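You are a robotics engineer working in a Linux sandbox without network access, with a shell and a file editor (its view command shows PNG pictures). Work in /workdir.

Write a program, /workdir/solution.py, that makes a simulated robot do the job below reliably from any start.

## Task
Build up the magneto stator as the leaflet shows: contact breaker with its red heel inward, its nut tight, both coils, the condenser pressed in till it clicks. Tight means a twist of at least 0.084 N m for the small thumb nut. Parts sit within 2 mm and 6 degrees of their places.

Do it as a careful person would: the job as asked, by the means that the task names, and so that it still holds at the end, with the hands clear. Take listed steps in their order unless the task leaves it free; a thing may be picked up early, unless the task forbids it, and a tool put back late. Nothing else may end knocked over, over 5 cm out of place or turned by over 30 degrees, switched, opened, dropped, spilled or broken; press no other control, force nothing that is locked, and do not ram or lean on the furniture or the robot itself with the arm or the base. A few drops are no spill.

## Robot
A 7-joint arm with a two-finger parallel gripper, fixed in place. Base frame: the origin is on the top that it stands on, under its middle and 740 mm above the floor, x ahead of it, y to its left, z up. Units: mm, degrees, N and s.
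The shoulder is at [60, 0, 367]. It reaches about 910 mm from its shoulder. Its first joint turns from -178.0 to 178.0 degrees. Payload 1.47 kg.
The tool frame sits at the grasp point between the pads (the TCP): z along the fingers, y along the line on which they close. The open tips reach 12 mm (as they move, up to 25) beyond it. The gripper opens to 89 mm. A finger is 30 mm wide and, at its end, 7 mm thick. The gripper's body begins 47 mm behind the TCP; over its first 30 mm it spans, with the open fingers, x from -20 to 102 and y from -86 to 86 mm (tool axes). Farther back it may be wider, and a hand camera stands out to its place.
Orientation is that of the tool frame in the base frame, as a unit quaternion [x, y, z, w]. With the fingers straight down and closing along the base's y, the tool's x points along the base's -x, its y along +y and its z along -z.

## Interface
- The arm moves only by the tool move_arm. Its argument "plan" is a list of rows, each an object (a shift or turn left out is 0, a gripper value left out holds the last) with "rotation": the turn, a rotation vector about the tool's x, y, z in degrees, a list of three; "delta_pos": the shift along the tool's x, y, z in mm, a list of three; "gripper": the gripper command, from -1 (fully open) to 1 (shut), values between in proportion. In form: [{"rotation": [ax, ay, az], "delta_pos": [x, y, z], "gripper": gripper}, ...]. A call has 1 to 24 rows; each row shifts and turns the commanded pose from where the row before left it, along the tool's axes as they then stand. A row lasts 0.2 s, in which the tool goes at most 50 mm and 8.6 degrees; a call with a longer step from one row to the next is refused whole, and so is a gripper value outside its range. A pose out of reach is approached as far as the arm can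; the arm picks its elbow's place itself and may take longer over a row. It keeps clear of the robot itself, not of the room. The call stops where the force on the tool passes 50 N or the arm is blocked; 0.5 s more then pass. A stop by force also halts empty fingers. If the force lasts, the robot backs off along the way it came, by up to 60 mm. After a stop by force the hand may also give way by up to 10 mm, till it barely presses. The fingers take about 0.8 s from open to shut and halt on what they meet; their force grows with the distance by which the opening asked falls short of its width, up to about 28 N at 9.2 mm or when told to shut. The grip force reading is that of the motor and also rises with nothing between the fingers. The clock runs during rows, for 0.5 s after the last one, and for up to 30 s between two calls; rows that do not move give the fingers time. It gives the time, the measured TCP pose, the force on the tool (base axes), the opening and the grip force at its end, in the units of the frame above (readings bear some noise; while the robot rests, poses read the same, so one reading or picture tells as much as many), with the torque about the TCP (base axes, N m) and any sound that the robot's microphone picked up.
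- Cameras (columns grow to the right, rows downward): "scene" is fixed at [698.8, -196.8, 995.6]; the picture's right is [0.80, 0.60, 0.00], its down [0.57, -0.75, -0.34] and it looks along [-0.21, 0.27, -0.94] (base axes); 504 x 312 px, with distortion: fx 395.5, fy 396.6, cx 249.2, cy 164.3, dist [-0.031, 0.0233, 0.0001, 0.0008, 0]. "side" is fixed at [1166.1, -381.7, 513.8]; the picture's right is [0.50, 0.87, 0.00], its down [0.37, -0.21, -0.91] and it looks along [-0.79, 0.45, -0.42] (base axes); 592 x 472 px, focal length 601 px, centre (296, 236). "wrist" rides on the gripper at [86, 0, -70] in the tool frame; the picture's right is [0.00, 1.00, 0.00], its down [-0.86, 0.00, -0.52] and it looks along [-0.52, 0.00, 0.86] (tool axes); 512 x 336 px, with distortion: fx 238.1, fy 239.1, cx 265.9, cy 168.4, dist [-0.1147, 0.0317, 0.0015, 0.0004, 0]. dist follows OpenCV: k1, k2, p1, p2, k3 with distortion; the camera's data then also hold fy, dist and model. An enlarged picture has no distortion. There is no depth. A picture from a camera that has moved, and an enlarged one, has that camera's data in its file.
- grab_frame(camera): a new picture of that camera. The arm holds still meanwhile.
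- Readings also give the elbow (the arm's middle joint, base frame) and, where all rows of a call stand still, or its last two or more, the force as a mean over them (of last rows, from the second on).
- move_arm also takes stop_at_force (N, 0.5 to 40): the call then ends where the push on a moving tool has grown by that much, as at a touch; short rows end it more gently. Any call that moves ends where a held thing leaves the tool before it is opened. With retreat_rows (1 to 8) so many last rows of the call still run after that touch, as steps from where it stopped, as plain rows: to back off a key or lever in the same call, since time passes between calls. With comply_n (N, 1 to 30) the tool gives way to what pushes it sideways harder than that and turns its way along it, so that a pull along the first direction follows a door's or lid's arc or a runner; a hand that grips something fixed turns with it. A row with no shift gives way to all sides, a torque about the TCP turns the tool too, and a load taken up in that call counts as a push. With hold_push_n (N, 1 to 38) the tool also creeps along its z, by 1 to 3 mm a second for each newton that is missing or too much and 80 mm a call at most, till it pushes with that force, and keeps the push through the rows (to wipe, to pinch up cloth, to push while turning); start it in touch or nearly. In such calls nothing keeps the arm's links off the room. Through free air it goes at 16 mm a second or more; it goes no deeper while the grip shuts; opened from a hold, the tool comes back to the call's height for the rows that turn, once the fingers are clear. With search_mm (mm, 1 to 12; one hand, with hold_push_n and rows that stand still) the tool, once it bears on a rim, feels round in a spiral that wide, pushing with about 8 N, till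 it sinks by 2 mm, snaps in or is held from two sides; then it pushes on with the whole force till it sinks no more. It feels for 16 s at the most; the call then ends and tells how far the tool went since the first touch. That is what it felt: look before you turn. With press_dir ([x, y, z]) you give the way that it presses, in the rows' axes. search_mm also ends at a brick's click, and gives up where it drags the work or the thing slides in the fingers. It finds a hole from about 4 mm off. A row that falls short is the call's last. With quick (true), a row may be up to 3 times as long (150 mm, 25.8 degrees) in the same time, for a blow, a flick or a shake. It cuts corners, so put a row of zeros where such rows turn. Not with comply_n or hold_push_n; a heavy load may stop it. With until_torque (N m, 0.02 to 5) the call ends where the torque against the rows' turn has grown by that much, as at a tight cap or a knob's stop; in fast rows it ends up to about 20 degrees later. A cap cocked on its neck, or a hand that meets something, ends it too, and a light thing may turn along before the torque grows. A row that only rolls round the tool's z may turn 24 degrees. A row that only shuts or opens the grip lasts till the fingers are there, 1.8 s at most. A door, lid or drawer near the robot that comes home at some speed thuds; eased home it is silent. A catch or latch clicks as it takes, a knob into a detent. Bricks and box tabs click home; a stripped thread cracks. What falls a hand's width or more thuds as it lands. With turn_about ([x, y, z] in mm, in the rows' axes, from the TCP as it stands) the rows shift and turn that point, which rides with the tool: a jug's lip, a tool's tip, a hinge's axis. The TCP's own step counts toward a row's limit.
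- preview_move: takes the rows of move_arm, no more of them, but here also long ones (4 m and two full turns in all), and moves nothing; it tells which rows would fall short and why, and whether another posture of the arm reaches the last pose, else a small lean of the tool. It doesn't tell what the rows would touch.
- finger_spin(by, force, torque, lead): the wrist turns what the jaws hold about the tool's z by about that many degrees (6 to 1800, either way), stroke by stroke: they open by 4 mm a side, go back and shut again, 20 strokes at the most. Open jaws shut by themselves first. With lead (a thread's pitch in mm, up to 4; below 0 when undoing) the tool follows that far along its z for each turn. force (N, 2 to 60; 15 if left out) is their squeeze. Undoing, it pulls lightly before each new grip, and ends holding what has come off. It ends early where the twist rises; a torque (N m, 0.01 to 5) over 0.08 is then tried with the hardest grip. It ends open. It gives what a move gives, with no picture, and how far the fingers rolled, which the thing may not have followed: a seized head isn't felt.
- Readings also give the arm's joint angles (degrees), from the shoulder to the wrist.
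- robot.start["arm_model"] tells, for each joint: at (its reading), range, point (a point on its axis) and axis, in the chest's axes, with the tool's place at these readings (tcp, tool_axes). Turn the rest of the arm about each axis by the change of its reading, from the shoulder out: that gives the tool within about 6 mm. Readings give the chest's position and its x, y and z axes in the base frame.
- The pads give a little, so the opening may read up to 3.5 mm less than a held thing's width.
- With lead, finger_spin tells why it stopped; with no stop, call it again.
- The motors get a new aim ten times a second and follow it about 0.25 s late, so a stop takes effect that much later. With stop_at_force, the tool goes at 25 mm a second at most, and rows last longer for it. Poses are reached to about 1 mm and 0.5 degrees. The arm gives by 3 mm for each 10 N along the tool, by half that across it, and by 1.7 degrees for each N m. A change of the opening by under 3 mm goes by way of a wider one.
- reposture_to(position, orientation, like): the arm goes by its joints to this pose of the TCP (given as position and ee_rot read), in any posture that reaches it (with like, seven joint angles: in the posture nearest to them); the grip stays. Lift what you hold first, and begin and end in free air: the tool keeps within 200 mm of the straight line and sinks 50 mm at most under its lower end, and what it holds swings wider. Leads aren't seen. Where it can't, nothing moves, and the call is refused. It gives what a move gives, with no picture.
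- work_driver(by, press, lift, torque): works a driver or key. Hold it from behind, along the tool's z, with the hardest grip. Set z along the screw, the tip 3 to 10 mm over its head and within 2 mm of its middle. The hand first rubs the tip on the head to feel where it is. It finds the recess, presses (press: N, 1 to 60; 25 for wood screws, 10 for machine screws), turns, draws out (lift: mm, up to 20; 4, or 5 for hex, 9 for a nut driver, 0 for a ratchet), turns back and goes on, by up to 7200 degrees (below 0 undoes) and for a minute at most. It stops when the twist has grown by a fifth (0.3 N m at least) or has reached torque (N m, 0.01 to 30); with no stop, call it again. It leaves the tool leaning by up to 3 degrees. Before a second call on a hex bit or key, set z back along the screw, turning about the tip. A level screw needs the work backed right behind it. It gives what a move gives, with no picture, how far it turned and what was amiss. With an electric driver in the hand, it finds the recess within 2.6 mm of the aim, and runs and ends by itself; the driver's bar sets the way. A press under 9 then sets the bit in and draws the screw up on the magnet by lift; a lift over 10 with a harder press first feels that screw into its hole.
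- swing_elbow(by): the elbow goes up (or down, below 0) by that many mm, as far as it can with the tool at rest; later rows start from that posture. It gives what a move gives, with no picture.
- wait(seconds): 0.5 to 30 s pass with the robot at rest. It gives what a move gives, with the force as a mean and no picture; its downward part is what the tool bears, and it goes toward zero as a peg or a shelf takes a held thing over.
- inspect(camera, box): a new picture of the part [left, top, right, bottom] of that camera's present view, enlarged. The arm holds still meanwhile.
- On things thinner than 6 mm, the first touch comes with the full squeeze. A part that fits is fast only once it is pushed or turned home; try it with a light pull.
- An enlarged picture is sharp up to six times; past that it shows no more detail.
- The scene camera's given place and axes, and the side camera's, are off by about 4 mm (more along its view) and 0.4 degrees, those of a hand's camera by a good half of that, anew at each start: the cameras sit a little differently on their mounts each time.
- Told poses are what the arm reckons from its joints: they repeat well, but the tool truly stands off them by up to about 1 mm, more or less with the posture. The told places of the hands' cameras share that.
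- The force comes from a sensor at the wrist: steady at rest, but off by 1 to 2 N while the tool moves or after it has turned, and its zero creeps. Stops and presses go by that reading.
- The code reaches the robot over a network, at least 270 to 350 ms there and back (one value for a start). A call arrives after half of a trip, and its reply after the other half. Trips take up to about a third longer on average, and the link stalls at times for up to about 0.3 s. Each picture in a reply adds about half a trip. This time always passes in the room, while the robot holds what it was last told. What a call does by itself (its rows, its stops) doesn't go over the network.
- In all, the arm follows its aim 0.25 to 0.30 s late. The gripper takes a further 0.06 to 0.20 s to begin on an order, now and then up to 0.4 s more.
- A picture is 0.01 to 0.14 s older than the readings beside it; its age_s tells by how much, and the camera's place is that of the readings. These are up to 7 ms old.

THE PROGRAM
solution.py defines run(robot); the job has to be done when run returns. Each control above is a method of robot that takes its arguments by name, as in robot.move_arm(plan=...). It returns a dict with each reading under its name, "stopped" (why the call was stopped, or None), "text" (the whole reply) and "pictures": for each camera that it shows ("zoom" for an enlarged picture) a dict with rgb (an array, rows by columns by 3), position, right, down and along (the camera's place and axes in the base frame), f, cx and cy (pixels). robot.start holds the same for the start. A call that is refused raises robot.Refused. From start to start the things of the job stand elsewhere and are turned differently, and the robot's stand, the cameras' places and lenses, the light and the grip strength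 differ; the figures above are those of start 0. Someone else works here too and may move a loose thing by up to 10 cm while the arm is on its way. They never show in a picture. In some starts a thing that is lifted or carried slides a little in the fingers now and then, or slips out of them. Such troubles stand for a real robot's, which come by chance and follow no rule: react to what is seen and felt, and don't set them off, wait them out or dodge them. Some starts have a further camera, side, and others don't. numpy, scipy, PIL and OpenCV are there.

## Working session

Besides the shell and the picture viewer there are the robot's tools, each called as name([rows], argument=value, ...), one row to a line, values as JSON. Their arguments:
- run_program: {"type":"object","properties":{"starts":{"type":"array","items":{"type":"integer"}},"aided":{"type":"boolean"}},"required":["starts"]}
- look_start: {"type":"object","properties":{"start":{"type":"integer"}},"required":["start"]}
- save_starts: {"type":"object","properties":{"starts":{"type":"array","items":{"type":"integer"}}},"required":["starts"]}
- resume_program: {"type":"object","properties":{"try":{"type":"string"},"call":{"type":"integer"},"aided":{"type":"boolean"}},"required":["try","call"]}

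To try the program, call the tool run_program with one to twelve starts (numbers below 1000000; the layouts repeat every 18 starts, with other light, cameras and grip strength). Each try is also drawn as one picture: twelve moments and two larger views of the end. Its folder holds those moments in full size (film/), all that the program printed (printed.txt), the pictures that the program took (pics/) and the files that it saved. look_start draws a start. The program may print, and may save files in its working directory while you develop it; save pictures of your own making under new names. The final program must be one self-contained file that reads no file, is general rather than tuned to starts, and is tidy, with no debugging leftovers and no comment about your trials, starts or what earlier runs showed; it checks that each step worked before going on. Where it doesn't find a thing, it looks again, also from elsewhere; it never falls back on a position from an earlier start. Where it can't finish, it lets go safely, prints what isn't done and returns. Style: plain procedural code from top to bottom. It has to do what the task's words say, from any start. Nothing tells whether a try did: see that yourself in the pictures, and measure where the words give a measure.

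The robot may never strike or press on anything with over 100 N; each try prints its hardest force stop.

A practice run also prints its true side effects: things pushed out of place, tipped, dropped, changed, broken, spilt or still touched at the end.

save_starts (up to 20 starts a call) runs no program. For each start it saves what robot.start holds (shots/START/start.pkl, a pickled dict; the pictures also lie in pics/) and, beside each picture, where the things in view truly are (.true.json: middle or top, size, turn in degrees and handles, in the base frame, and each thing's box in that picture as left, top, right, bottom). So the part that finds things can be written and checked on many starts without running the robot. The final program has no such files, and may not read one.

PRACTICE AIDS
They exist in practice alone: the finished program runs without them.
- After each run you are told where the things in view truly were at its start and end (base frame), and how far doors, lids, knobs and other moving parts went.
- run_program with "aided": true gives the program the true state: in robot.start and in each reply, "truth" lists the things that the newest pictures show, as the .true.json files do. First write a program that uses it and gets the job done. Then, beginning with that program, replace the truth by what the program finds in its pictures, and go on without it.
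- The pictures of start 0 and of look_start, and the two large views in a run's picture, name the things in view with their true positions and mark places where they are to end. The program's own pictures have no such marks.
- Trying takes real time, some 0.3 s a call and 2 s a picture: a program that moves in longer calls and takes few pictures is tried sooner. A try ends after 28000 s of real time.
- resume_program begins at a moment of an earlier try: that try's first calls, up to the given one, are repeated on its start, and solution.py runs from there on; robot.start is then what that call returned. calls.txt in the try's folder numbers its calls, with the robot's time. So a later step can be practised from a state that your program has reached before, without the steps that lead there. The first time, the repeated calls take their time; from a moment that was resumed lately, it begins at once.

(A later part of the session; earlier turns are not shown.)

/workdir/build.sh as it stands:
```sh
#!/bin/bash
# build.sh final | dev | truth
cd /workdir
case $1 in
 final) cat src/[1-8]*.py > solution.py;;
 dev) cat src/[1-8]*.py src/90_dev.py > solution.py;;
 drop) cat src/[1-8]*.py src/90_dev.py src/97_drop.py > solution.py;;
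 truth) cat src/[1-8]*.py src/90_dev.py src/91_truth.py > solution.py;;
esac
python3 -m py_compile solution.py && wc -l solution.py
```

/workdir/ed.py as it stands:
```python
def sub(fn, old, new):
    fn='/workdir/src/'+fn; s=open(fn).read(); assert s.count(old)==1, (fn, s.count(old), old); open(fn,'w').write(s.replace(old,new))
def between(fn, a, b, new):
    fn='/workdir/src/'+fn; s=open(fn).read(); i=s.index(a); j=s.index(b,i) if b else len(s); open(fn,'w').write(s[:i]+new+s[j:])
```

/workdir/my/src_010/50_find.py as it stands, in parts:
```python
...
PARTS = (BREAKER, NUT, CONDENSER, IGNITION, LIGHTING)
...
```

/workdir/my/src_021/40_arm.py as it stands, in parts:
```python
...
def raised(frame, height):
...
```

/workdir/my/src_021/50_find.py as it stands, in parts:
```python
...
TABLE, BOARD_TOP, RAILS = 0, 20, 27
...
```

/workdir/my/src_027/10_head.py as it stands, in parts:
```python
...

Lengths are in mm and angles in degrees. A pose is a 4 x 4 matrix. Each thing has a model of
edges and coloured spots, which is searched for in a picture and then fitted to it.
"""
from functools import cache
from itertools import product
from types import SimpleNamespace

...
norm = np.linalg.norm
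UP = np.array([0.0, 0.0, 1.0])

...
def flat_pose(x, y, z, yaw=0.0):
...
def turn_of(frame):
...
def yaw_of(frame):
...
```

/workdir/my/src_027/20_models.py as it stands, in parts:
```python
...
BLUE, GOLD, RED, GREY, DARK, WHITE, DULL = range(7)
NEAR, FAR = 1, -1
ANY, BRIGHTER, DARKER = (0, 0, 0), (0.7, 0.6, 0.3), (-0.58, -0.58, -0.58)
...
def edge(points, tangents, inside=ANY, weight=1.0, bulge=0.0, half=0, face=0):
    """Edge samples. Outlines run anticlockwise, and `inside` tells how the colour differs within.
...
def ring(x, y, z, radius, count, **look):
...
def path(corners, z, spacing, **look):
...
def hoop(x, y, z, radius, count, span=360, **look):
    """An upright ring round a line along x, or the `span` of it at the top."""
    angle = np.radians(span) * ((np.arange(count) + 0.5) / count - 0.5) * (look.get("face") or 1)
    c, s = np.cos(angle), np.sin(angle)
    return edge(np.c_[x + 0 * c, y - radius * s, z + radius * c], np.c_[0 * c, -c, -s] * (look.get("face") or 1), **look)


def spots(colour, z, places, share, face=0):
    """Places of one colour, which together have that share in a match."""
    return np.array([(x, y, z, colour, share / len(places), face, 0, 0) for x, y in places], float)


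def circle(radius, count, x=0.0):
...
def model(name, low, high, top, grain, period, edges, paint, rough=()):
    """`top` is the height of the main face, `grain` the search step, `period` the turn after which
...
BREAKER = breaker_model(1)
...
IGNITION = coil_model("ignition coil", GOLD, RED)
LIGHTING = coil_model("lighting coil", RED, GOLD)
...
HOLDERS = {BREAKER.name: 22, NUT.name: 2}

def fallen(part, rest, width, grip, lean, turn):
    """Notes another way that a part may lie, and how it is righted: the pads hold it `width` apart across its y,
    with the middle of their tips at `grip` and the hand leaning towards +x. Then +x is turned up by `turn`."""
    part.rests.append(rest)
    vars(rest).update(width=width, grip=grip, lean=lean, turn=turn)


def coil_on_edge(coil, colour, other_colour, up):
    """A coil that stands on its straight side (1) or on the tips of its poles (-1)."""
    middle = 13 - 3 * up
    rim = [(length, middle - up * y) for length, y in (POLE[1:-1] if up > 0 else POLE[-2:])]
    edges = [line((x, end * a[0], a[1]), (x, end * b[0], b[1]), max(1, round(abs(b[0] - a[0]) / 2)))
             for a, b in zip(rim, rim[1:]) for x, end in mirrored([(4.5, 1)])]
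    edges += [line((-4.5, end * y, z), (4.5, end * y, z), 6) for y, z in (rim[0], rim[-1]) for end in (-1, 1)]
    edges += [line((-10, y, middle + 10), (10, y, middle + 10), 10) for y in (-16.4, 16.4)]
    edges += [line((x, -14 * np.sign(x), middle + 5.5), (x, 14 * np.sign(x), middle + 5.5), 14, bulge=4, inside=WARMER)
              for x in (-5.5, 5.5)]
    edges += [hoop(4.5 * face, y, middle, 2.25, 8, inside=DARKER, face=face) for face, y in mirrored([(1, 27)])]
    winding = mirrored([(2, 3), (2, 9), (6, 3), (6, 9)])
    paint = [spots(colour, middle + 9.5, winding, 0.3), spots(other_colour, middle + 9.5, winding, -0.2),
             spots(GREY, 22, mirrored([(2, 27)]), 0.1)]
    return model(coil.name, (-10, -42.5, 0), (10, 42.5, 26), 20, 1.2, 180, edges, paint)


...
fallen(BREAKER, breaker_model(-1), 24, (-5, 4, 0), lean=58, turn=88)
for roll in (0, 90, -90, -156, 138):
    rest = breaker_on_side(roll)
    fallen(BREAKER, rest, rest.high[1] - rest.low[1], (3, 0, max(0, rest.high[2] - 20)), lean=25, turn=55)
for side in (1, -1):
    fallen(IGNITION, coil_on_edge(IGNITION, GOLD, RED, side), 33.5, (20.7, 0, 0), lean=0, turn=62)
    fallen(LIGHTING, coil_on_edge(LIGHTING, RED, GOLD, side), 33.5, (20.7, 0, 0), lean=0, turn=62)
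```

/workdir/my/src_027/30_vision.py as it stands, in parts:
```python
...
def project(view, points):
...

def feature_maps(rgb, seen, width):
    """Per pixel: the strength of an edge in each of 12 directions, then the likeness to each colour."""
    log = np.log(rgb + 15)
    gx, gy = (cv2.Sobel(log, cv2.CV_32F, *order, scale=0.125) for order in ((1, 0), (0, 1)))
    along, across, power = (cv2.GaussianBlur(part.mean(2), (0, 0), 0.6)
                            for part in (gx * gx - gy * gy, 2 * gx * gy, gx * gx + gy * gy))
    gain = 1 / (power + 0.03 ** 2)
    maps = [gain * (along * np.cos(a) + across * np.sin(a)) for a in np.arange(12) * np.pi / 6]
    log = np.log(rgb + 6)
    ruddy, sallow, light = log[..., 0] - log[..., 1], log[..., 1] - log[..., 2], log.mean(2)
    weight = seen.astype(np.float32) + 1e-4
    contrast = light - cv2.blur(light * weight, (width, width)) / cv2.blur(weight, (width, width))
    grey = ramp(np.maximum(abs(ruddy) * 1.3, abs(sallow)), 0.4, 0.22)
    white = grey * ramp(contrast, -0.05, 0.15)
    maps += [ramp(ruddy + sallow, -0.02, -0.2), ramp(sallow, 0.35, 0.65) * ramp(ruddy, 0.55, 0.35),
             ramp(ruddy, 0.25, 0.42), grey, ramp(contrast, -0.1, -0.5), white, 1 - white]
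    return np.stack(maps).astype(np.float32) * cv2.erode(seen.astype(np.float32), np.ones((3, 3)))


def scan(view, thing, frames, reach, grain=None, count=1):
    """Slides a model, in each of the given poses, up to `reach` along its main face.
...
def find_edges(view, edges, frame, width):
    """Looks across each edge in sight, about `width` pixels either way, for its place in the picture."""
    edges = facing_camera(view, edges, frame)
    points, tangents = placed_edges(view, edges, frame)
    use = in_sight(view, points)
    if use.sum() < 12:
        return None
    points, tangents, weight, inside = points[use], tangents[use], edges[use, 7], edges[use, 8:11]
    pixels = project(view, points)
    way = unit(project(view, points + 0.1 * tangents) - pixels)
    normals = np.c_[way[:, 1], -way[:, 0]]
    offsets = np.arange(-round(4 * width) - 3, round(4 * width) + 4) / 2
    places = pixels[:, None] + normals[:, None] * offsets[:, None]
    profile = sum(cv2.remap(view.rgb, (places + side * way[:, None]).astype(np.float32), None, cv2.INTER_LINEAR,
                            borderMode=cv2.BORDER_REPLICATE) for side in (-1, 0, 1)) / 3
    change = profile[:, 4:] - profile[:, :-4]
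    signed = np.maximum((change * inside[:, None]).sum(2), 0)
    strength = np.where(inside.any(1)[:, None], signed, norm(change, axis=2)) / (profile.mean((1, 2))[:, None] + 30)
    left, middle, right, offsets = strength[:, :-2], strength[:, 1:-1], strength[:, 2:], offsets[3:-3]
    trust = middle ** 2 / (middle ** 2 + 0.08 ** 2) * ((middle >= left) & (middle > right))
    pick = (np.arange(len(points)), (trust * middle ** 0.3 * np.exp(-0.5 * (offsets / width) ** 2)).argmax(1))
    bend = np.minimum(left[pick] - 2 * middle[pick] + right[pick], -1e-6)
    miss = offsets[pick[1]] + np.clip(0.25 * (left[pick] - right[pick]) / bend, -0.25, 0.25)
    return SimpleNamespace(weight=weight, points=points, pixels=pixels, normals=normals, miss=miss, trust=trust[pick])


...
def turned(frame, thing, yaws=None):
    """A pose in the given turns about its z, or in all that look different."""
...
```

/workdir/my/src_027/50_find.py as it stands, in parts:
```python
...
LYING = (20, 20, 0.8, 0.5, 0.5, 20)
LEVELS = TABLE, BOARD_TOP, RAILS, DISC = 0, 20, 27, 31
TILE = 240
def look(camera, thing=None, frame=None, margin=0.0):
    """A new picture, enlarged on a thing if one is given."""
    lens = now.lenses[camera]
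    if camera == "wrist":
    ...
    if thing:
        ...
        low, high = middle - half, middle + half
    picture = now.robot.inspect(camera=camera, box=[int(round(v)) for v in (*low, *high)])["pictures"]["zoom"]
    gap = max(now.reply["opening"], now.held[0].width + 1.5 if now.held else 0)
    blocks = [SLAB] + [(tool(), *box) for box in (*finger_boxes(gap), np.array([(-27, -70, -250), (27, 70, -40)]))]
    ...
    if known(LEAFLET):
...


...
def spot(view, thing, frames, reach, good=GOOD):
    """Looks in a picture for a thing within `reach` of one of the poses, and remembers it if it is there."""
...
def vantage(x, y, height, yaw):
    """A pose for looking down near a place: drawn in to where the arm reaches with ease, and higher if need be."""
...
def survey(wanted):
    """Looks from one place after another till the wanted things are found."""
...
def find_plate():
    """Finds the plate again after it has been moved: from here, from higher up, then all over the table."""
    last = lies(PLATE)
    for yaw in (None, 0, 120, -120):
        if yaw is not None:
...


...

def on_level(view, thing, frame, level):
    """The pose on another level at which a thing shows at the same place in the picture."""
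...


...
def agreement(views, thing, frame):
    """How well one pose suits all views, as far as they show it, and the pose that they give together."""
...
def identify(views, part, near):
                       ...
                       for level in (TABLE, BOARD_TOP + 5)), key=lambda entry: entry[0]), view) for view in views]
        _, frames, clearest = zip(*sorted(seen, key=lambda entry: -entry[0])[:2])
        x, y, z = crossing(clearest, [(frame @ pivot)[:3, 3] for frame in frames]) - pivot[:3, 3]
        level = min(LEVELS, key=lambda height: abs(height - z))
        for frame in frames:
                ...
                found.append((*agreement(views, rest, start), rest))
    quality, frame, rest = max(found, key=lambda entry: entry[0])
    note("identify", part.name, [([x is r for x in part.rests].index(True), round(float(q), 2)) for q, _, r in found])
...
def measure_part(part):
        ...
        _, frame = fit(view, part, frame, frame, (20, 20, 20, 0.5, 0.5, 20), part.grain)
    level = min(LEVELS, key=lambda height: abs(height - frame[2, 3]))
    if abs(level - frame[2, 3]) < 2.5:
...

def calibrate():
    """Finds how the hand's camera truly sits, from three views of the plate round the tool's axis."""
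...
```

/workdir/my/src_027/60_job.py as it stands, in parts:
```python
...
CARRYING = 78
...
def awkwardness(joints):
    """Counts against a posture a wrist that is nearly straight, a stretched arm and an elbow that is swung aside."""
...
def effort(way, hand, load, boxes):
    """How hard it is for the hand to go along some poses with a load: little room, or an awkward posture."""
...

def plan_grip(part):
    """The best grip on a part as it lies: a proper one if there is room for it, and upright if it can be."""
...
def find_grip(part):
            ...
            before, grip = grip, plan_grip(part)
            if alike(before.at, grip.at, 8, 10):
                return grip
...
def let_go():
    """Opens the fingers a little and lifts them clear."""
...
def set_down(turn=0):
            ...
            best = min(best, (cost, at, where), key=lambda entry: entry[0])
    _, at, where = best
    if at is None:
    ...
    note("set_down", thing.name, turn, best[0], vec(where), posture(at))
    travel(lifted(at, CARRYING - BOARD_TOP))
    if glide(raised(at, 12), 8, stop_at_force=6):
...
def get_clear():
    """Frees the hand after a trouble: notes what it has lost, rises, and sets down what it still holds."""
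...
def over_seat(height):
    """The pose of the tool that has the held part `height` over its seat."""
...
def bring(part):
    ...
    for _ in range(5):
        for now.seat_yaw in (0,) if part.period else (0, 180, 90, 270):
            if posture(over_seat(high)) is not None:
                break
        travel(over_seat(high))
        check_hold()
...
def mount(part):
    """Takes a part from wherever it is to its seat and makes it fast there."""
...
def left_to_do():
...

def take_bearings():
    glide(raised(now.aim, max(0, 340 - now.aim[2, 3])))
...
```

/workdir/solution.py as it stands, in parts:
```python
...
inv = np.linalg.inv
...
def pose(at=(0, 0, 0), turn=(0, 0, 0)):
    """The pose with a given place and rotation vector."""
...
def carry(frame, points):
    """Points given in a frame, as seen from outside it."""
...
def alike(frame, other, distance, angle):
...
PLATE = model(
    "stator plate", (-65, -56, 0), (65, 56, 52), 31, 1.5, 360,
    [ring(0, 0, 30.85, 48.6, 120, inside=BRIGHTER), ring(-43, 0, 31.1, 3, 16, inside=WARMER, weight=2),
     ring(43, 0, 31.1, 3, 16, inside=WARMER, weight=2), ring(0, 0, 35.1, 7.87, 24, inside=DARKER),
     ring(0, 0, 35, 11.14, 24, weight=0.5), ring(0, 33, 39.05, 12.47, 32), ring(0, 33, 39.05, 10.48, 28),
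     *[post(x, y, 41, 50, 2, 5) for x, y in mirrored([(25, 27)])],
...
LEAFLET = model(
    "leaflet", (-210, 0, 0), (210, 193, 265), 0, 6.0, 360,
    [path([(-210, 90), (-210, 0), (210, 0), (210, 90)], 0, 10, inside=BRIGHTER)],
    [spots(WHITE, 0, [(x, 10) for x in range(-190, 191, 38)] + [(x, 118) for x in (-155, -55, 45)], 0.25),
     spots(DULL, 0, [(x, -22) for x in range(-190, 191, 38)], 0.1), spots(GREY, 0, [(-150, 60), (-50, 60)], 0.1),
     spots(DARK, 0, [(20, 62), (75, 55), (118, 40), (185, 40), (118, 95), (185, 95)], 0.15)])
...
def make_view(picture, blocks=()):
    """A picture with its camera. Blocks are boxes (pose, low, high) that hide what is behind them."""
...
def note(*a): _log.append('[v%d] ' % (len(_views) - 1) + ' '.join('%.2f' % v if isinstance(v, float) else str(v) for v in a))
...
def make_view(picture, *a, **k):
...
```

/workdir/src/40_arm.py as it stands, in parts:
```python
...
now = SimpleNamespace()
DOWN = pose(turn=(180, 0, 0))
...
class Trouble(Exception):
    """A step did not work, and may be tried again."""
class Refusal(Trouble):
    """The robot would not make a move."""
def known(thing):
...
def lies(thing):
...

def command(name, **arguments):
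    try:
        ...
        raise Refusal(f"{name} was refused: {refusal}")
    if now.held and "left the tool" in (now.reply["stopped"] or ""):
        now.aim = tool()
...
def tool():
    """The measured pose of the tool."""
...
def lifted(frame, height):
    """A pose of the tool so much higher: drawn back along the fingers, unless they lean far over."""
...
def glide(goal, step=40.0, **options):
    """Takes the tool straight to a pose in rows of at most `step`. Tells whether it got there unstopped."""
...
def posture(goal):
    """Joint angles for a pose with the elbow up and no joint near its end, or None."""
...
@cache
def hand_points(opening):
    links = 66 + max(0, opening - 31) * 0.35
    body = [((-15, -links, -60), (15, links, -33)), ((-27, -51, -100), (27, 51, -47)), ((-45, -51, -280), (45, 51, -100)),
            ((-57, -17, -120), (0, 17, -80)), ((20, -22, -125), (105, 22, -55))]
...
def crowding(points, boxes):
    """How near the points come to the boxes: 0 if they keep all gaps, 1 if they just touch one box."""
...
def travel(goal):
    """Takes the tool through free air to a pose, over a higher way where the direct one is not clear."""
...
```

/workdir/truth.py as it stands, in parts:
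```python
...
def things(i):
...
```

View /workdir/my/a.png

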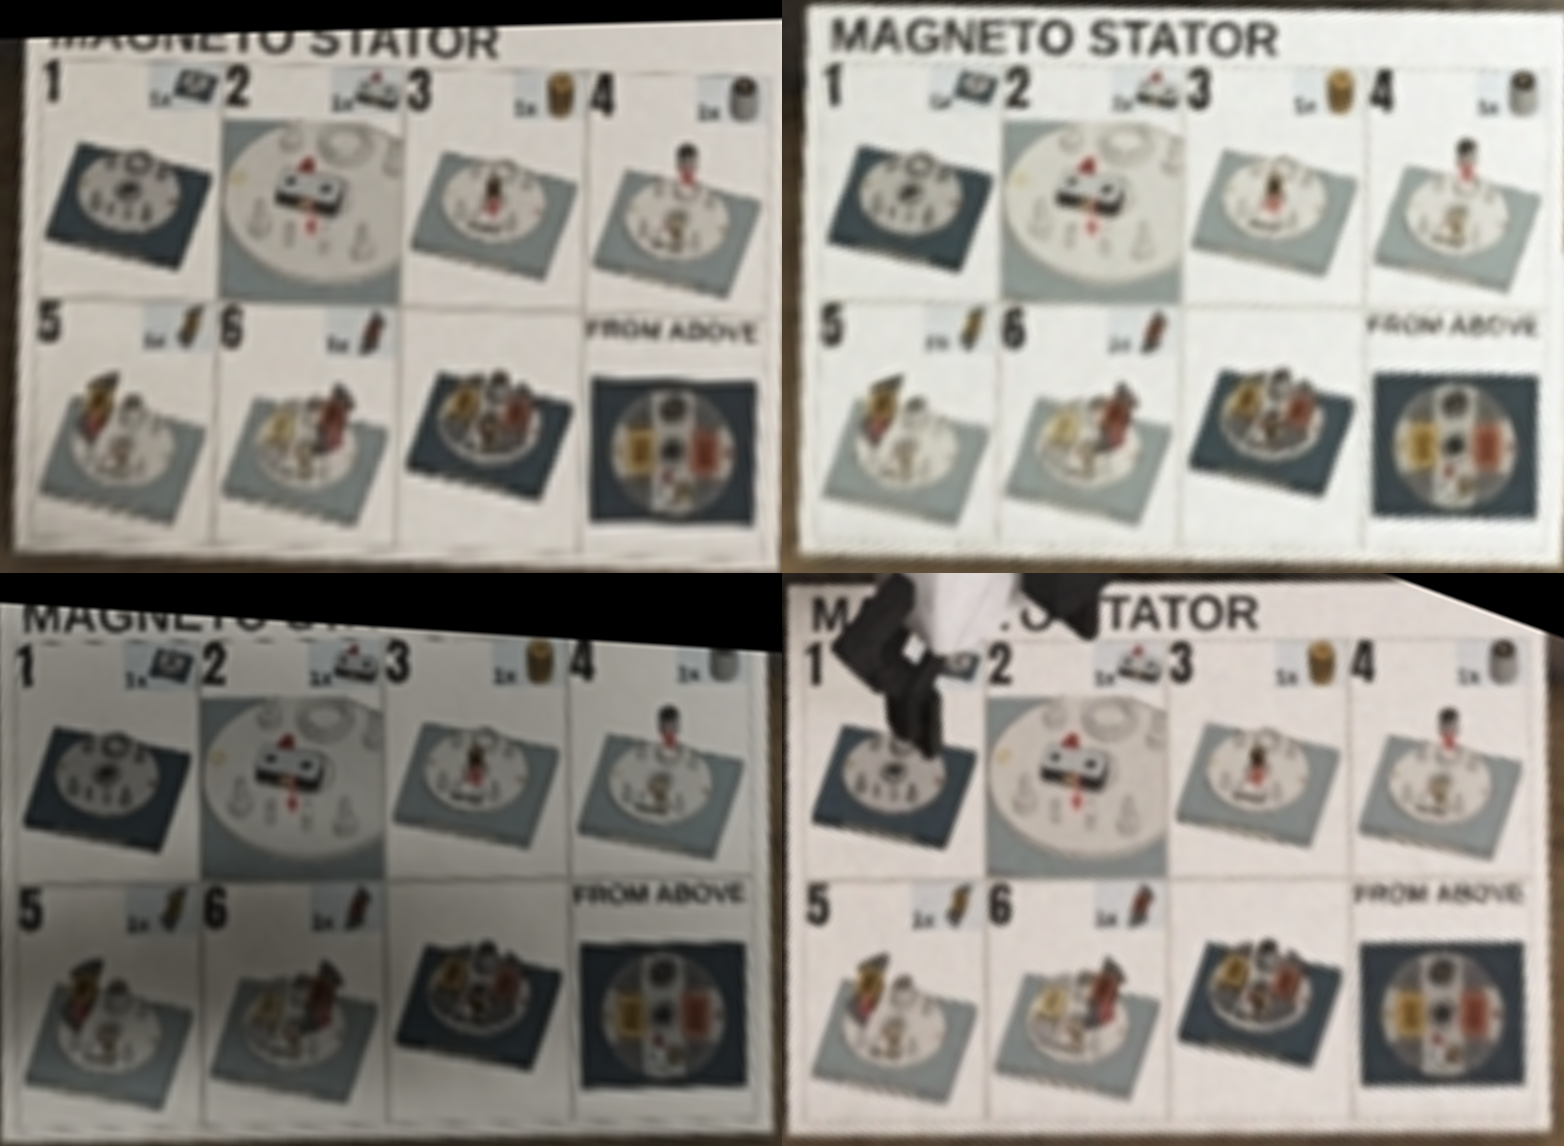

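```bash
cd /workdir && grep -ho "heard:[^/]*" runs/025_*/dev.txt | sort | uniq -c; python3 - <<'E'
from ed import *
# safety
sub('50_find.py','''    picture = now.robot.inspect(camera=camera, box=[int(round(v)) for v in (*low, *high)])["pictures"]["zoom"]
''','''    picture = ask("inspect", camera=camera, box=[int(round(v)) for v in (*low, *high)])["pictures"]["zoom"]
''')
between('40_arm.py','def command(name','    if now.held and "left','''def ask(name, **arguments):
    try:
        return getattr(now.robot, name)(**arguments)
    except now.robot.Refused as refusal:
        raise Refusal(f"{name} was refused: {refusal}")


def command(name, **arguments):
    """Has the robot act, and heeds what it felt and heard meanwhile."""
    now.reply = ask(name, **arguments)
''')
sub('60_job.py','            if alike(before.at, grip.at, 8, 10):','            if grip.final and alike(before.at, grip.at, 8, 10):')
sub('60_job.py','''        for now.seat_yaw in (0,) if part.period else (0, 180, 90, 270):
            if posture(over_seat(high)) is not None:
                break
''','''        for yaw in (0,) if part.period else (0, 180, 90, 270):
            now.seat_yaw = yaw
            if posture(over_seat(high)) is not None:
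                break
''')
between('60_job.py','def take_bearings',None,'''def begin(robot):
    """Sets up what is known at the outset: the arm and its cameras, and nothing of the things."""
    start = robot.start
    now.robot, now.reply, now.arm, now.chest = robot, start, start["arm_model"], pose(start["chest position"])
    now.shoulder = carry(now.chest, now.arm["point"][0])
    now.aim = tool()
    now.lenses = {camera: make_view(start["pictures"][camera]) for camera in ("scene", "wrist")}
    now.camera = inv(tool()) @ now.lenses["wrist"].pose
    now.mounting, now.offset, now.calibrated = np.eye(4), np.zeros(3), False
    now.lies, now.lost_near, now.boards, now.holders, now.failed_grips = {}, {}, [], {}, []
    now.held, now.placed, now.done, now.clicked = None, set(), set(), False


def take_bearings():
    """Finds the things on the table, and calibrates the hand's camera on the plate."""
    glide(raised(now.aim, max(0, 340 - now.aim[2, 3])))
    survey([PLATE, LEAFLET, *PARTS])
    if not known(PLATE):
        raise Trouble("the stator plate is not to be seen")
    travel(vantage(*lies(PLATE)[:2, 3], 340, -120))
    calibrate()


def withdraw():
    """Leaves the hand empty and well over the work. What it cannot set down elsewhere, it lowers on the spot."""
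    try:
        get_clear()
    except Trouble:
        if now.held:
            glide(raised(now.aim, -now.aim[2, 3]), 2, stop_at_force=3)
            let_go()
    glide(raised(now.aim, 80))


def run(robot):
    begin(robot)
    troubles = []
    while left_to_do() and len(troubles) < 16 and all(troubles.count(trouble) < 4 for trouble in troubles):
        try:
            if troubles:
                get_clear()
            if not now.calibrated:
                take_bearings()
            while left_to_do():
                mount(left_to_do()[0])
        except Trouble as trouble:
            note("TROUBLE", trouble)
            troubles.append(str(trouble))
    try:
        withdraw()
    except Trouble as trouble:
        print(f"The hand may not be clear: {trouble}.")
    if left_to_do():
        print(f"Not done: {', '.join(part.name for part in left_to_do())}. Troubles: {'; '.join(troubles[-3:])}.")
''')
s=open('build.sh').read().replace('final) cat src/[1-8]*.py > solution.py;;','final) cat src/[1-8]*.py | grep -vE "^ *note\\(" > solution.py;;'); open('build.sh','w').write(s)
E
for f in src/[1-8]*.py; do awk -v f=${f:4:2} 'length>120 && $0 !~ /^ *note\(/ {print f":"NR": "$0}' $f; done
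```

```text
     12 heard: snap
20:43:             corners.append((x * (half_x - corner) + corner * np.cos(angle), y * (half_y - corner) + corner * np.sin(angle)))
20:62:     return edge(np.c_[x + 0 * c, y - radius * s, z + radius * c], np.c_[0 * c, -c, -s] * (look.get("face") or 1), **look)
20:94:         [rectangle(14.95, 7.46, 10, 1.2, 3), rectangle(14.95, 7.46, 0, 1.2, 3, half=NEAR, weight=0.7), path(heel, 9.55, 1.5),
20:100: POLE = [(20, -5.5), *[(46 * np.sin(a), 25 - 46 * np.cos(a)) for a in np.radians(np.linspace(26.8, 67.8, 12))], (20, 7.8)]
20:126: PLATE.solids = [((-65, -56, 0), (65, 56, 15.4), 0, 2), ((0, 0, 0), (0, 0, 31), 48.6, 2), ((0, 0, 0), (0, 0, 35), 11.2, 2),
20:141:     [spots(GOLD, 28, circle(0.8, 3), 0.2), spots(DARK, 25.6, circle(5.3, 8), 0.15), spots(GREY, 25.6, circle(6, 8), 0.1)])
20:229:     return model(BREAKER.name, low + shift - (5, 0, 0), high + shift + (5, 0, 0), high[2] - low[2] - 4, 0.6, 360, edges, paint)
20:241:     [barrel(-11, 11, 9, 9.05), hoop(-12, 0, 9, 9, 16, 130), hoop(11.3, 0, 9, 9, 16, 130), hoop(-13, 0, 9, 8.3, 16, face=-1),
30:101:     flat = cv2.remap(rgb, project(view, grid).astype(np.float32), None, cv2.INTER_LINEAR, borderMode=cv2.BORDER_REPLICATE)
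40:198:     body = [((-15, -links, -60), (15, links, -33)), ((-27, -51, -100), (27, 51, -47)), ((-45, -51, -280), (45, 51, -100)),
40:238:     """The poses by which the tool rises from `at`. Points under the stand's slab are first drawn out, over the boards."""
50:85:         matches = [match(view, part, turned(raised(board, height), part), 125, LYING) for view, board in zip(views, boards)]
50:127:         rough = scan(view, PLATE, turned(flat_pose(*last[:2, 3], TABLE, yaw_of(last)), PLATE, range(-45, 46, 5)), 160)[0][1]
50:181:             for start in turned(flat_pose(x, y, level if abs(level - z) < 2.5 else np.clip(z, 0, 60), yaw_of(frame)), rest, (0, 180)):
50:214:     rough = [(*entry, rest) for rest in part.rests for entry in scan(view, rest, turned(tile, rest), TILE / 2 + 10, count=4)]
50:284:     gaps = np.concatenate([carry(frame, now.camera[:3, 3])[:2] - camera[:2, 3] for frame, camera in zip(tools, cameras)])
60:44:     cost = 75 * crowding(np.vstack([carry(frame, hand) for frame in way] + [carry(frame, load) for frame in way[1:]]), boxes)
60:48:     return cost + awkwardness(joints) + awkwardness(posture(way[-1])) + abs(joints[6] - now.reply["joint angles"][6]) / 90
60:167:     places = [board @ flat_pose(x, y, BOARD_TOP) for board in now.boards for x, y in product((-60, -30, 0, 30, 60), (-45, 0, 45))]
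60:168:     places = [(norm(place[:2, 3] - tool()[:2, 3]) / 30 + 10 * crowding(carry(place, room), boxes), place) for place in places]
60:175:         cost = strain + norm(turn_of(inv(now.aim) @ at)) / 30 + effort([at, lifted(at, CARRYING - BOARD_TOP)], hand, load, boxes)
60:194:     body, room = (carry(where, box_points(thing.low + (-rim, -rim, 4), thing.high + (rim, rim, 0), 4)) for rim in (-1, 12))
60:204:                 best = min(best, (cost + effort([at, pull @ at], hand, hand[:1], boxes), at, pull), key=lambda entry: entry[0])
60:228:             now.holders.setdefault(part.name, (flat_pose(*grip.where[:2, 3], TABLE), (0, 0, 0), (0, 0, RAILS), HOLDERS[part.name], 2))
```

```bash
cd /workdir && python3 - <<'E'
from ed import *
import re,glob
for f in glob.glob('src/[1-8]*.py'):
    s=open(f).read(); s=re.sub(r'key=lambda (entry|found|way): \1\[0\]','key=by_first',s); s=s.replace('key=lambda entry: -entry[0])','key=by_first, reverse=True)'); open(f,'w').write(s)
sub('10_head.py','from types import','from operator import itemgetter\nfrom types import')
sub('10_head.py','UP = np.array','by_first = itemgetter(0)\nUP = np.array')
sub('10_head.py','''Lengths are in mm and angles in degrees. A pose is a 4 x 4 matrix. Each thing has a model of
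edges and coloured spots, which is searched for in a picture and then fitted to it.
''','''The order is that of the leaflet's steps. Lengths are in mm and angles in degrees. A pose is a 4 x 4 matrix.
Each thing has a model of edges and coloured spots, which is searched for in a picture and then fitted to it.
A step that does not work raises Trouble; the hand then gets clear, looks again and takes the step anew.
''')
M='20_models.py'
sub(M,'''            corners.append((x * (half_x - corner) + corner * np.cos(angle), y * (half_y - corner) + corner * np.sin(angle)))
''','''            corners.append((x * (half_x - corner) + corner * np.cos(angle),
                            y * (half_y - corner) + corner * np.sin(angle)))
''')
between(M,'    angle = np.radians(span)','def spots','''    sense = look.get("face") or 1
    angle = sense * np.radians(span) * ((np.arange(count) + 0.5) / count - 0.5)
    c, s = np.cos(angle), np.sin(angle)
    return edge(np.c_[x + 0 * c, y - radius * s, z + radius * c], sense * np.c_[0 * c, -c, -s], **look)


''')
sub(M,'''half=NEAR, weight=0.7), path(heel, 9.55, 1.5),
         ring(-9 * side, 0, 10, 2.25, 20, inside=DARKER), ring(8 * side, 0, 10, 2.45, 20, inside=DARKER)],''','''half=NEAR, weight=0.7),
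         ring(-9 * side, 0, 10, 2.25, 20, inside=DARKER), ring(8 * side, 0, 10, 2.45, 20, inside=DARKER),
         path(heel, 9.55, 1.5)],''')
sub(M,'''POLE = [(20, -5.5), *[(46 * np.sin(a), 25 - 46 * np.cos(a)) for a in np.radians(np.linspace(26.8, 67.8, 12))], (20, 7.8)]
''','''POLE_FACE = [(46 * np.sin(a), 25 - 46 * np.cos(a)) for a in np.radians(np.linspace(26.8, 67.8, 12))]
POLE = [(20, -5.5), *POLE_FACE, (20, 7.8)]
''')
sub(M,'POLE[1:-1] if up','POLE_FACE if up')
sub(M,'''48.6, 2), ((0, 0, 0), (0, 0, 35), 11.2, 2),
                ((0, 33, 0)''','''48.6, 2),
                ((0, 0, 0), (0, 0, 35), 11.2, 2), ((0, 33, 0)''')
sub(M,'''circle(5.3, 8), 0.15), spots(GREY, 25.6''','''circle(5.3, 8), 0.15),
     spots(GREY, 25.6''')
sub(M,'''    return model(BREAKER.name, low + shift - (5, 0, 0), high + shift + (5, 0, 0), high[2] - low[2] - 4, 0.6, 360, edges, paint)
''','''    low, high = low + shift - (5, 0, 0), high + shift + (5, 0, 0)
    return model(BREAKER.name, low, high, high[2] - 4, 0.6, 360, edges, paint)
''')
sub(M,'''hoop(11.3, 0, 9, 9, 16, 130), hoop(-13, 0, 9, 8.3, 16, face=-1),
     hoop(12.6, 0, 9, 7.55, 16, 130), hoop(14.5, 0, 9, 2.45, 12, 240, weight=2), barrel''','''hoop(11.3, 0, 9, 9, 16, 130),
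     hoop(-13, 0, 9, 8.3, 16, face=-1), hoop(12.6, 0, 9, 7.55, 16, 130), hoop(14.5, 0, 9, 2.45, 12, 240, weight=2),
     barrel''')
sub(M,'def fallen(part','# ---------------------------------------------------------------- models of parts that have fallen over\n\ndef fallen(part')
between(M,'for roll in (0, 90','for side in (1, -1):\n    fallen(IGN','''for on_side in map(breaker_on_side, (0, 90, -90, -156, 138)):
    fallen(BREAKER, on_side, 2 * on_side.high[1], (3, 0, max(0, on_side.high[2] - 20)), lean=25, turn=55)
''')
sub(M,'''for side in (1, -1):
    fallen(IGNITION, coil_on_edge(IGNITION, GOLD, RED, side), 33.5, (20.7, 0, 0), lean=0, turn=62)
    fallen(LIGHTING, coil_on_edge(LIGHTING, RED, GOLD, side),''','''for way_round in (1, -1):
    fallen(IGNITION, coil_on_edge(IGNITION, GOLD, RED, way_round), 33.5, (20.7, 0, 0), lean=0, turn=62)
    fallen(LIGHTING, coil_on_edge(LIGHTING, RED, GOLD, way_round),''')
sub('30_vision.py','''project(view, grid).astype(np.float32), None, cv2.INTER_LINEAR, borderMode=cv2.BORDER_REPLICATE)''','''project(view, grid))''')
sub('30_vision.py','flat = cv2.remap(rgb,','flat = colours_at(rgb,')
sub('30_vision.py','''sum(cv2.remap(view.rgb, (places + side * way[:, None]).astype(np.float32), None, cv2.INTER_LINEAR,
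                            borderMode=cv2.BORDER_REPLICATE) for side in (-1, 0, 1)) / 3''','''sum(colours_at(view.rgb, places + side * way[:, None]) for side in (-1, 0, 1)) / 3''')
sub('30_vision.py','def feature_maps(','''def colours_at(rgb, pixels):
    return cv2.remap(rgb, pixels.astype(np.float32), None, cv2.INTER_LINEAR, borderMode=cv2.BORDER_REPLICATE)


def feature_maps(''')
A='40_arm.py'
sub(A,''' ((-45, -51, -280), (45, 51, -100)),
            ((-57, -17, -120), (0, 17, -80)), ''','''
            ((-45, -51, -280), (45, 51, -100)), ((-57, -17, -120), (0, 17, -80)), ''')
sub(A,'''def hand_points(opening):
''','''def hand_points(opening):
    """Points all over the fingers, the gripper's body, the wrist and the camera, in the tool's axes."""
''')
sub(A,'''"""The poses by which the tool rises from `at`. Points under the stand's slab are first drawn out, over the boards."""''','''"""The poses by which the tool rises from `at`. What is under the stand's slab is first drawn out sideways."""''')
F='50_find.py'
sub(F,'''125, LYING) for view, board in zip(views, boards)]''','''125, LYING)
                   for view, board in zip(views, boards)]''')
sub(F,'''        rough = scan(view, PLATE, turned(flat_pose(*last[:2, 3], TABLE, yaw_of(last)), PLATE, range(-45, 46, 5)), 160)[0][1]
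        if spot(look("wrist", PLATE, rough, 12), PLATE, turned(rough, PLATE, range(-45, 46, 5)), 10):''','''        rough = scan(view, PLATE, turned(flat_pose(*last[:2, 3], TABLE, yaw_of(last)), PLATE, yaws), 160)[0][1]
        if spot(look("wrist", PLATE, rough, 12), PLATE, turned(rough, PLATE, yaws), 10):''')
sub(F,'''    last = lies(PLATE)
    for yaw in (None''','''    last, yaws = lies(PLATE), range(-45, 46, 5)
    for yaw in (None''')
between(F,'        level = min(LEVELS, key=lambda height: abs(height - z))','    quality, frame, rest = max(found','''        for frame, flip in product(frames, (0, 180) if rest.period else [0]):
            start = flat_pose(x, y, np.clip(levelled(z), 0, 60), yaw_of(frame) + flip)
            found.append((*agreement(views, rest, start), rest))
''')
sub(F,'def on_level(','''def levelled(height):
    """The height of the surface that a thing lies on, if one is close to the measured height."""
    level = min(LEVELS, key=lambda surface: abs(surface - height))
    return level if abs(level - height) < 2.5 else height


def on_level(''')
between(F,'    level = min(LEVELS, key=lambda height: abs(height - frame[2, 3]))','def calibrate','''    return spot(view, part, [flat_pose(*frame[:2, 3], levelled(frame[2, 3]), yaw_of(frame))], 3)


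''')
sub(F,'''for rest in part.rests for entry in scan(view, rest, turned(tile, rest), TILE''','''for rest in part.rests
             for entry in scan(view, rest, turned(tile, rest), TILE''')
sub(F,'''    gaps = np.concatenate([carry(frame, now.camera[:3, 3])[:2] - camera[:2, 3] for frame, camera in zip(tools, cameras)])''','''    gaps = np.ravel([carry(frame, now.camera[:3, 3])[:2] - camera[:2, 3] for frame, camera in zip(tools, cameras)])''')
J='60_job.py'
between(J,'    cost = 75 * crowding(','def plan_grip','''    swept = np.vstack([carry(frame, hand) for frame in way] + [carry(frame, load) for frame in way[1:]])
    cost = 75 * crowding(swept, boxes)
    joints = posture(way[0]) if cost < 400 else None
    if joints is None:
        return np.inf
    roll = abs(joints[6] - now.reply["joint angles"][6])
    return cost + awkwardness(joints) + awkwardness(posture(way[-1])) + roll / 90


''')
between(J,'    places = [board @ flat_pose(x, y, BOARD_TOP)','    _, at, where = best','''    places = [board @ flat_pose(x, y, BOARD_TOP) for board in now.boards
              for x, y in product((-60, -30, 0, 30, 60), (-45, 0, 45))]
    strains = [norm(place[:2, 3] - tool()[:2, 3]) / 30 + 10 * crowding(carry(place, room), boxes) for place in places]
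    best, rise = (300, None, None), CARRYING - BOARD_TOP
    for (strain, place), yaw in product(sorted(zip(strains, places), key=by_first), range(0, 360, 30)):
        if strain >= best[0]:
            break
        where = place @ flat_pose(0, 0, 0, yaw) @ tipped
        at, again = where @ inv(in_hand), flat_pose(*where[:2, 3], 50, yaw) @ DOWN if turn else where @ next_grip
        cost = strain + norm(turn_of(inv(now.aim) @ at)) / 30 + effort([at, lifted(at, rise)], hand, load, boxes)
        if cost < best[0]:
            cost += effort([again, lifted(again, rise)], hand_points(width + 12), hand[:1], boxes)
            best = min(best, (cost, at, where), key=by_first)
''')
sub(J,'travel(lifted(at, CARRYING - BOARD_TOP))','travel(lifted(at, rise))')
sub(J,'''thing.high + (rim, rim, 0), 4)) for rim in (-1, 12))''','''thing.high + (rim, rim, 0), 4))
                  for rim in (-1, 12))''')
sub(J,'''            now.holders.setdefault(part.name, (flat_pose(*grip.where[:2, 3], TABLE), (0, 0, 0), (0, 0, RAILS), HOLDERS[part.name], 2))
''','''            holder = (flat_pose(*grip.where[:2, 3], TABLE), (0, 0, 0), (0, 0, RAILS), HOLDERS[part.name], 2)
            now.holders.setdefault(part.name, holder)
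''')
E
for f in src/[1-8]*.py; do awk -v f=${f:4:2} 'length>120 && $0 !~ /^ *note\(/ {print f":"NR": "$0}' $f; done; ./build.sh final; grep -nE "note|vec\(" solution.py; python3 t15.py | tail -2; python3 t8.py 2>&1 | cut -c1-100 | tail -22
```

```text
1568 solution.py
28:    result[:3, :3] = Rotation.from_rotvec(np.radians(turn)).as_matrix()
47:    return np.degrees(Rotation.from_matrix(frame[:3, :3]).as_rotvec())
1324:    """Frees the hand after a trouble: notes what it has lost, rises, and sets down what it still holds."""
024_start1 (69, 79, 80) rest 6 q 0.72 [ 1.44 -2.75  1.7 ] yaw -162 tilt 0 5.3s
024_start4 (91, 61, 1039) rest 5 q 0.61 [-0.48  1.64 14.17] yaw -160 tilt 0 5.1s
start0 41 ignitio tilt 180 -> rest 0 q 0.86 [-0.56 -0.45  0.19] yaw 91 tilt 0 3.1s
start1 28 condens tilt 90 -> rest 1 q 0.59 [ 0.7  -0.84  0.21] yaw 26 tilt 0 2.8s
start10 32 condens tilt 90 -> rest 1 q 0.70 [-0.89  0.95 -0.08] yaw 72 tilt 0 2.6s
start10 43 ignitio tilt 180 -> rest 0 q 0.85 [-0.98 -0.36 -0.03] yaw 173 tilt 0 3.1s
start11 28 condens tilt 90 -> rest 1 q 0.60 [-0.83  1.2  -0.05] yaw -102 tilt 0 2.7s
start11 37 ignitio tilt 90 -> rest 1 q 0.69 [-0.25  0.44 -0.14] yaw -34 tilt 0 3.0s
start12 41 ignitio tilt 16 -> rest 0 q 0.66 [-1.2  -2.13 -3.87] yaw -31 tilt 20 3.0s
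start15 16 contact tilt 180 -> rest 1 q 0.88 [-0.27 -0.43 -0.07] yaw 32 tilt 0 7.9s
start15 25 thumb n tilt 90 -> rest 1 q 0.77 [-0.5   0.32 -0.43] yaw 121 tilt 0 2.9s
start15 43 ignitio tilt 90 -> rest 1 q 0.68 [-0.59 -0.05  0.09] yaw -98 tilt 0 3.4s
start15 54 lightin tilt 4 -> rest 0 q 0.80 [-1.45 -0.35 -3.54] yaw -152 tilt 0 3.2s
start3 29 condens tilt 90 -> rest 1 q 0.64 [-0.02 -0.42 -0.08] yaw -79 tilt 0 2.7s
start3 47 lightin tilt 90 -> rest 2 q 0.75 [ 0.13 -0.44  0.19] yaw -84 tilt 0 3.2s
start4 18 contact tilt 90 -> rest 2 q 0.59 [-0.13  0.16 -0.37] yaw -138 tilt 0 7.8s
start4 34 condens tilt 90 -> rest 1 q 0.68 [-0.52  1.12  0.  ] yaw 180 tilt 0 3.0s
start4 43 ignitio tilt 90 -> rest 1 q 0.70 [-0.42  0.16 -0.13] yaw 175 tilt 0 3.3s
start6 32 condens tilt 90 -> rest 1 q 0.76 [-0.49 -0.95  0.1 ] yaw 45 tilt 0 3.0s
start6 41 ignitio tilt 90 -> rest 1 q 0.73 [-0.65 -0.04 -0.07] yaw 175 tilt 0 3.2s
start6 52 lightin tilt 180 -> rest 0 q 0.88 [-0.62 -0.11 -0.04] yaw -156 tilt 0 3.1s
start9 31 condens tilt 90 -> rest 1 q 0.68 [-1.12 -0.12 -0.02] yaw 6 tilt 0 3.2s
start9 47 lightin tilt 180 -> rest 0 q 0.88 [ 0.17 -0.61  0.09] yaw 107 tilt 0 3.0s
```

```bash
cd /workdir && python3 - <<'E'
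from ed import *
sub('60_job.py','now.held, now.placed, now.done, now.clicked = None, set(), set(), False','now.held, now.seat_yaw, now.placed, now.done, now.clicked = None, 0, set(), set(), False')
E
cp -r src my/src_028; ./build.sh dev
```

```text
1629 solution.py
```

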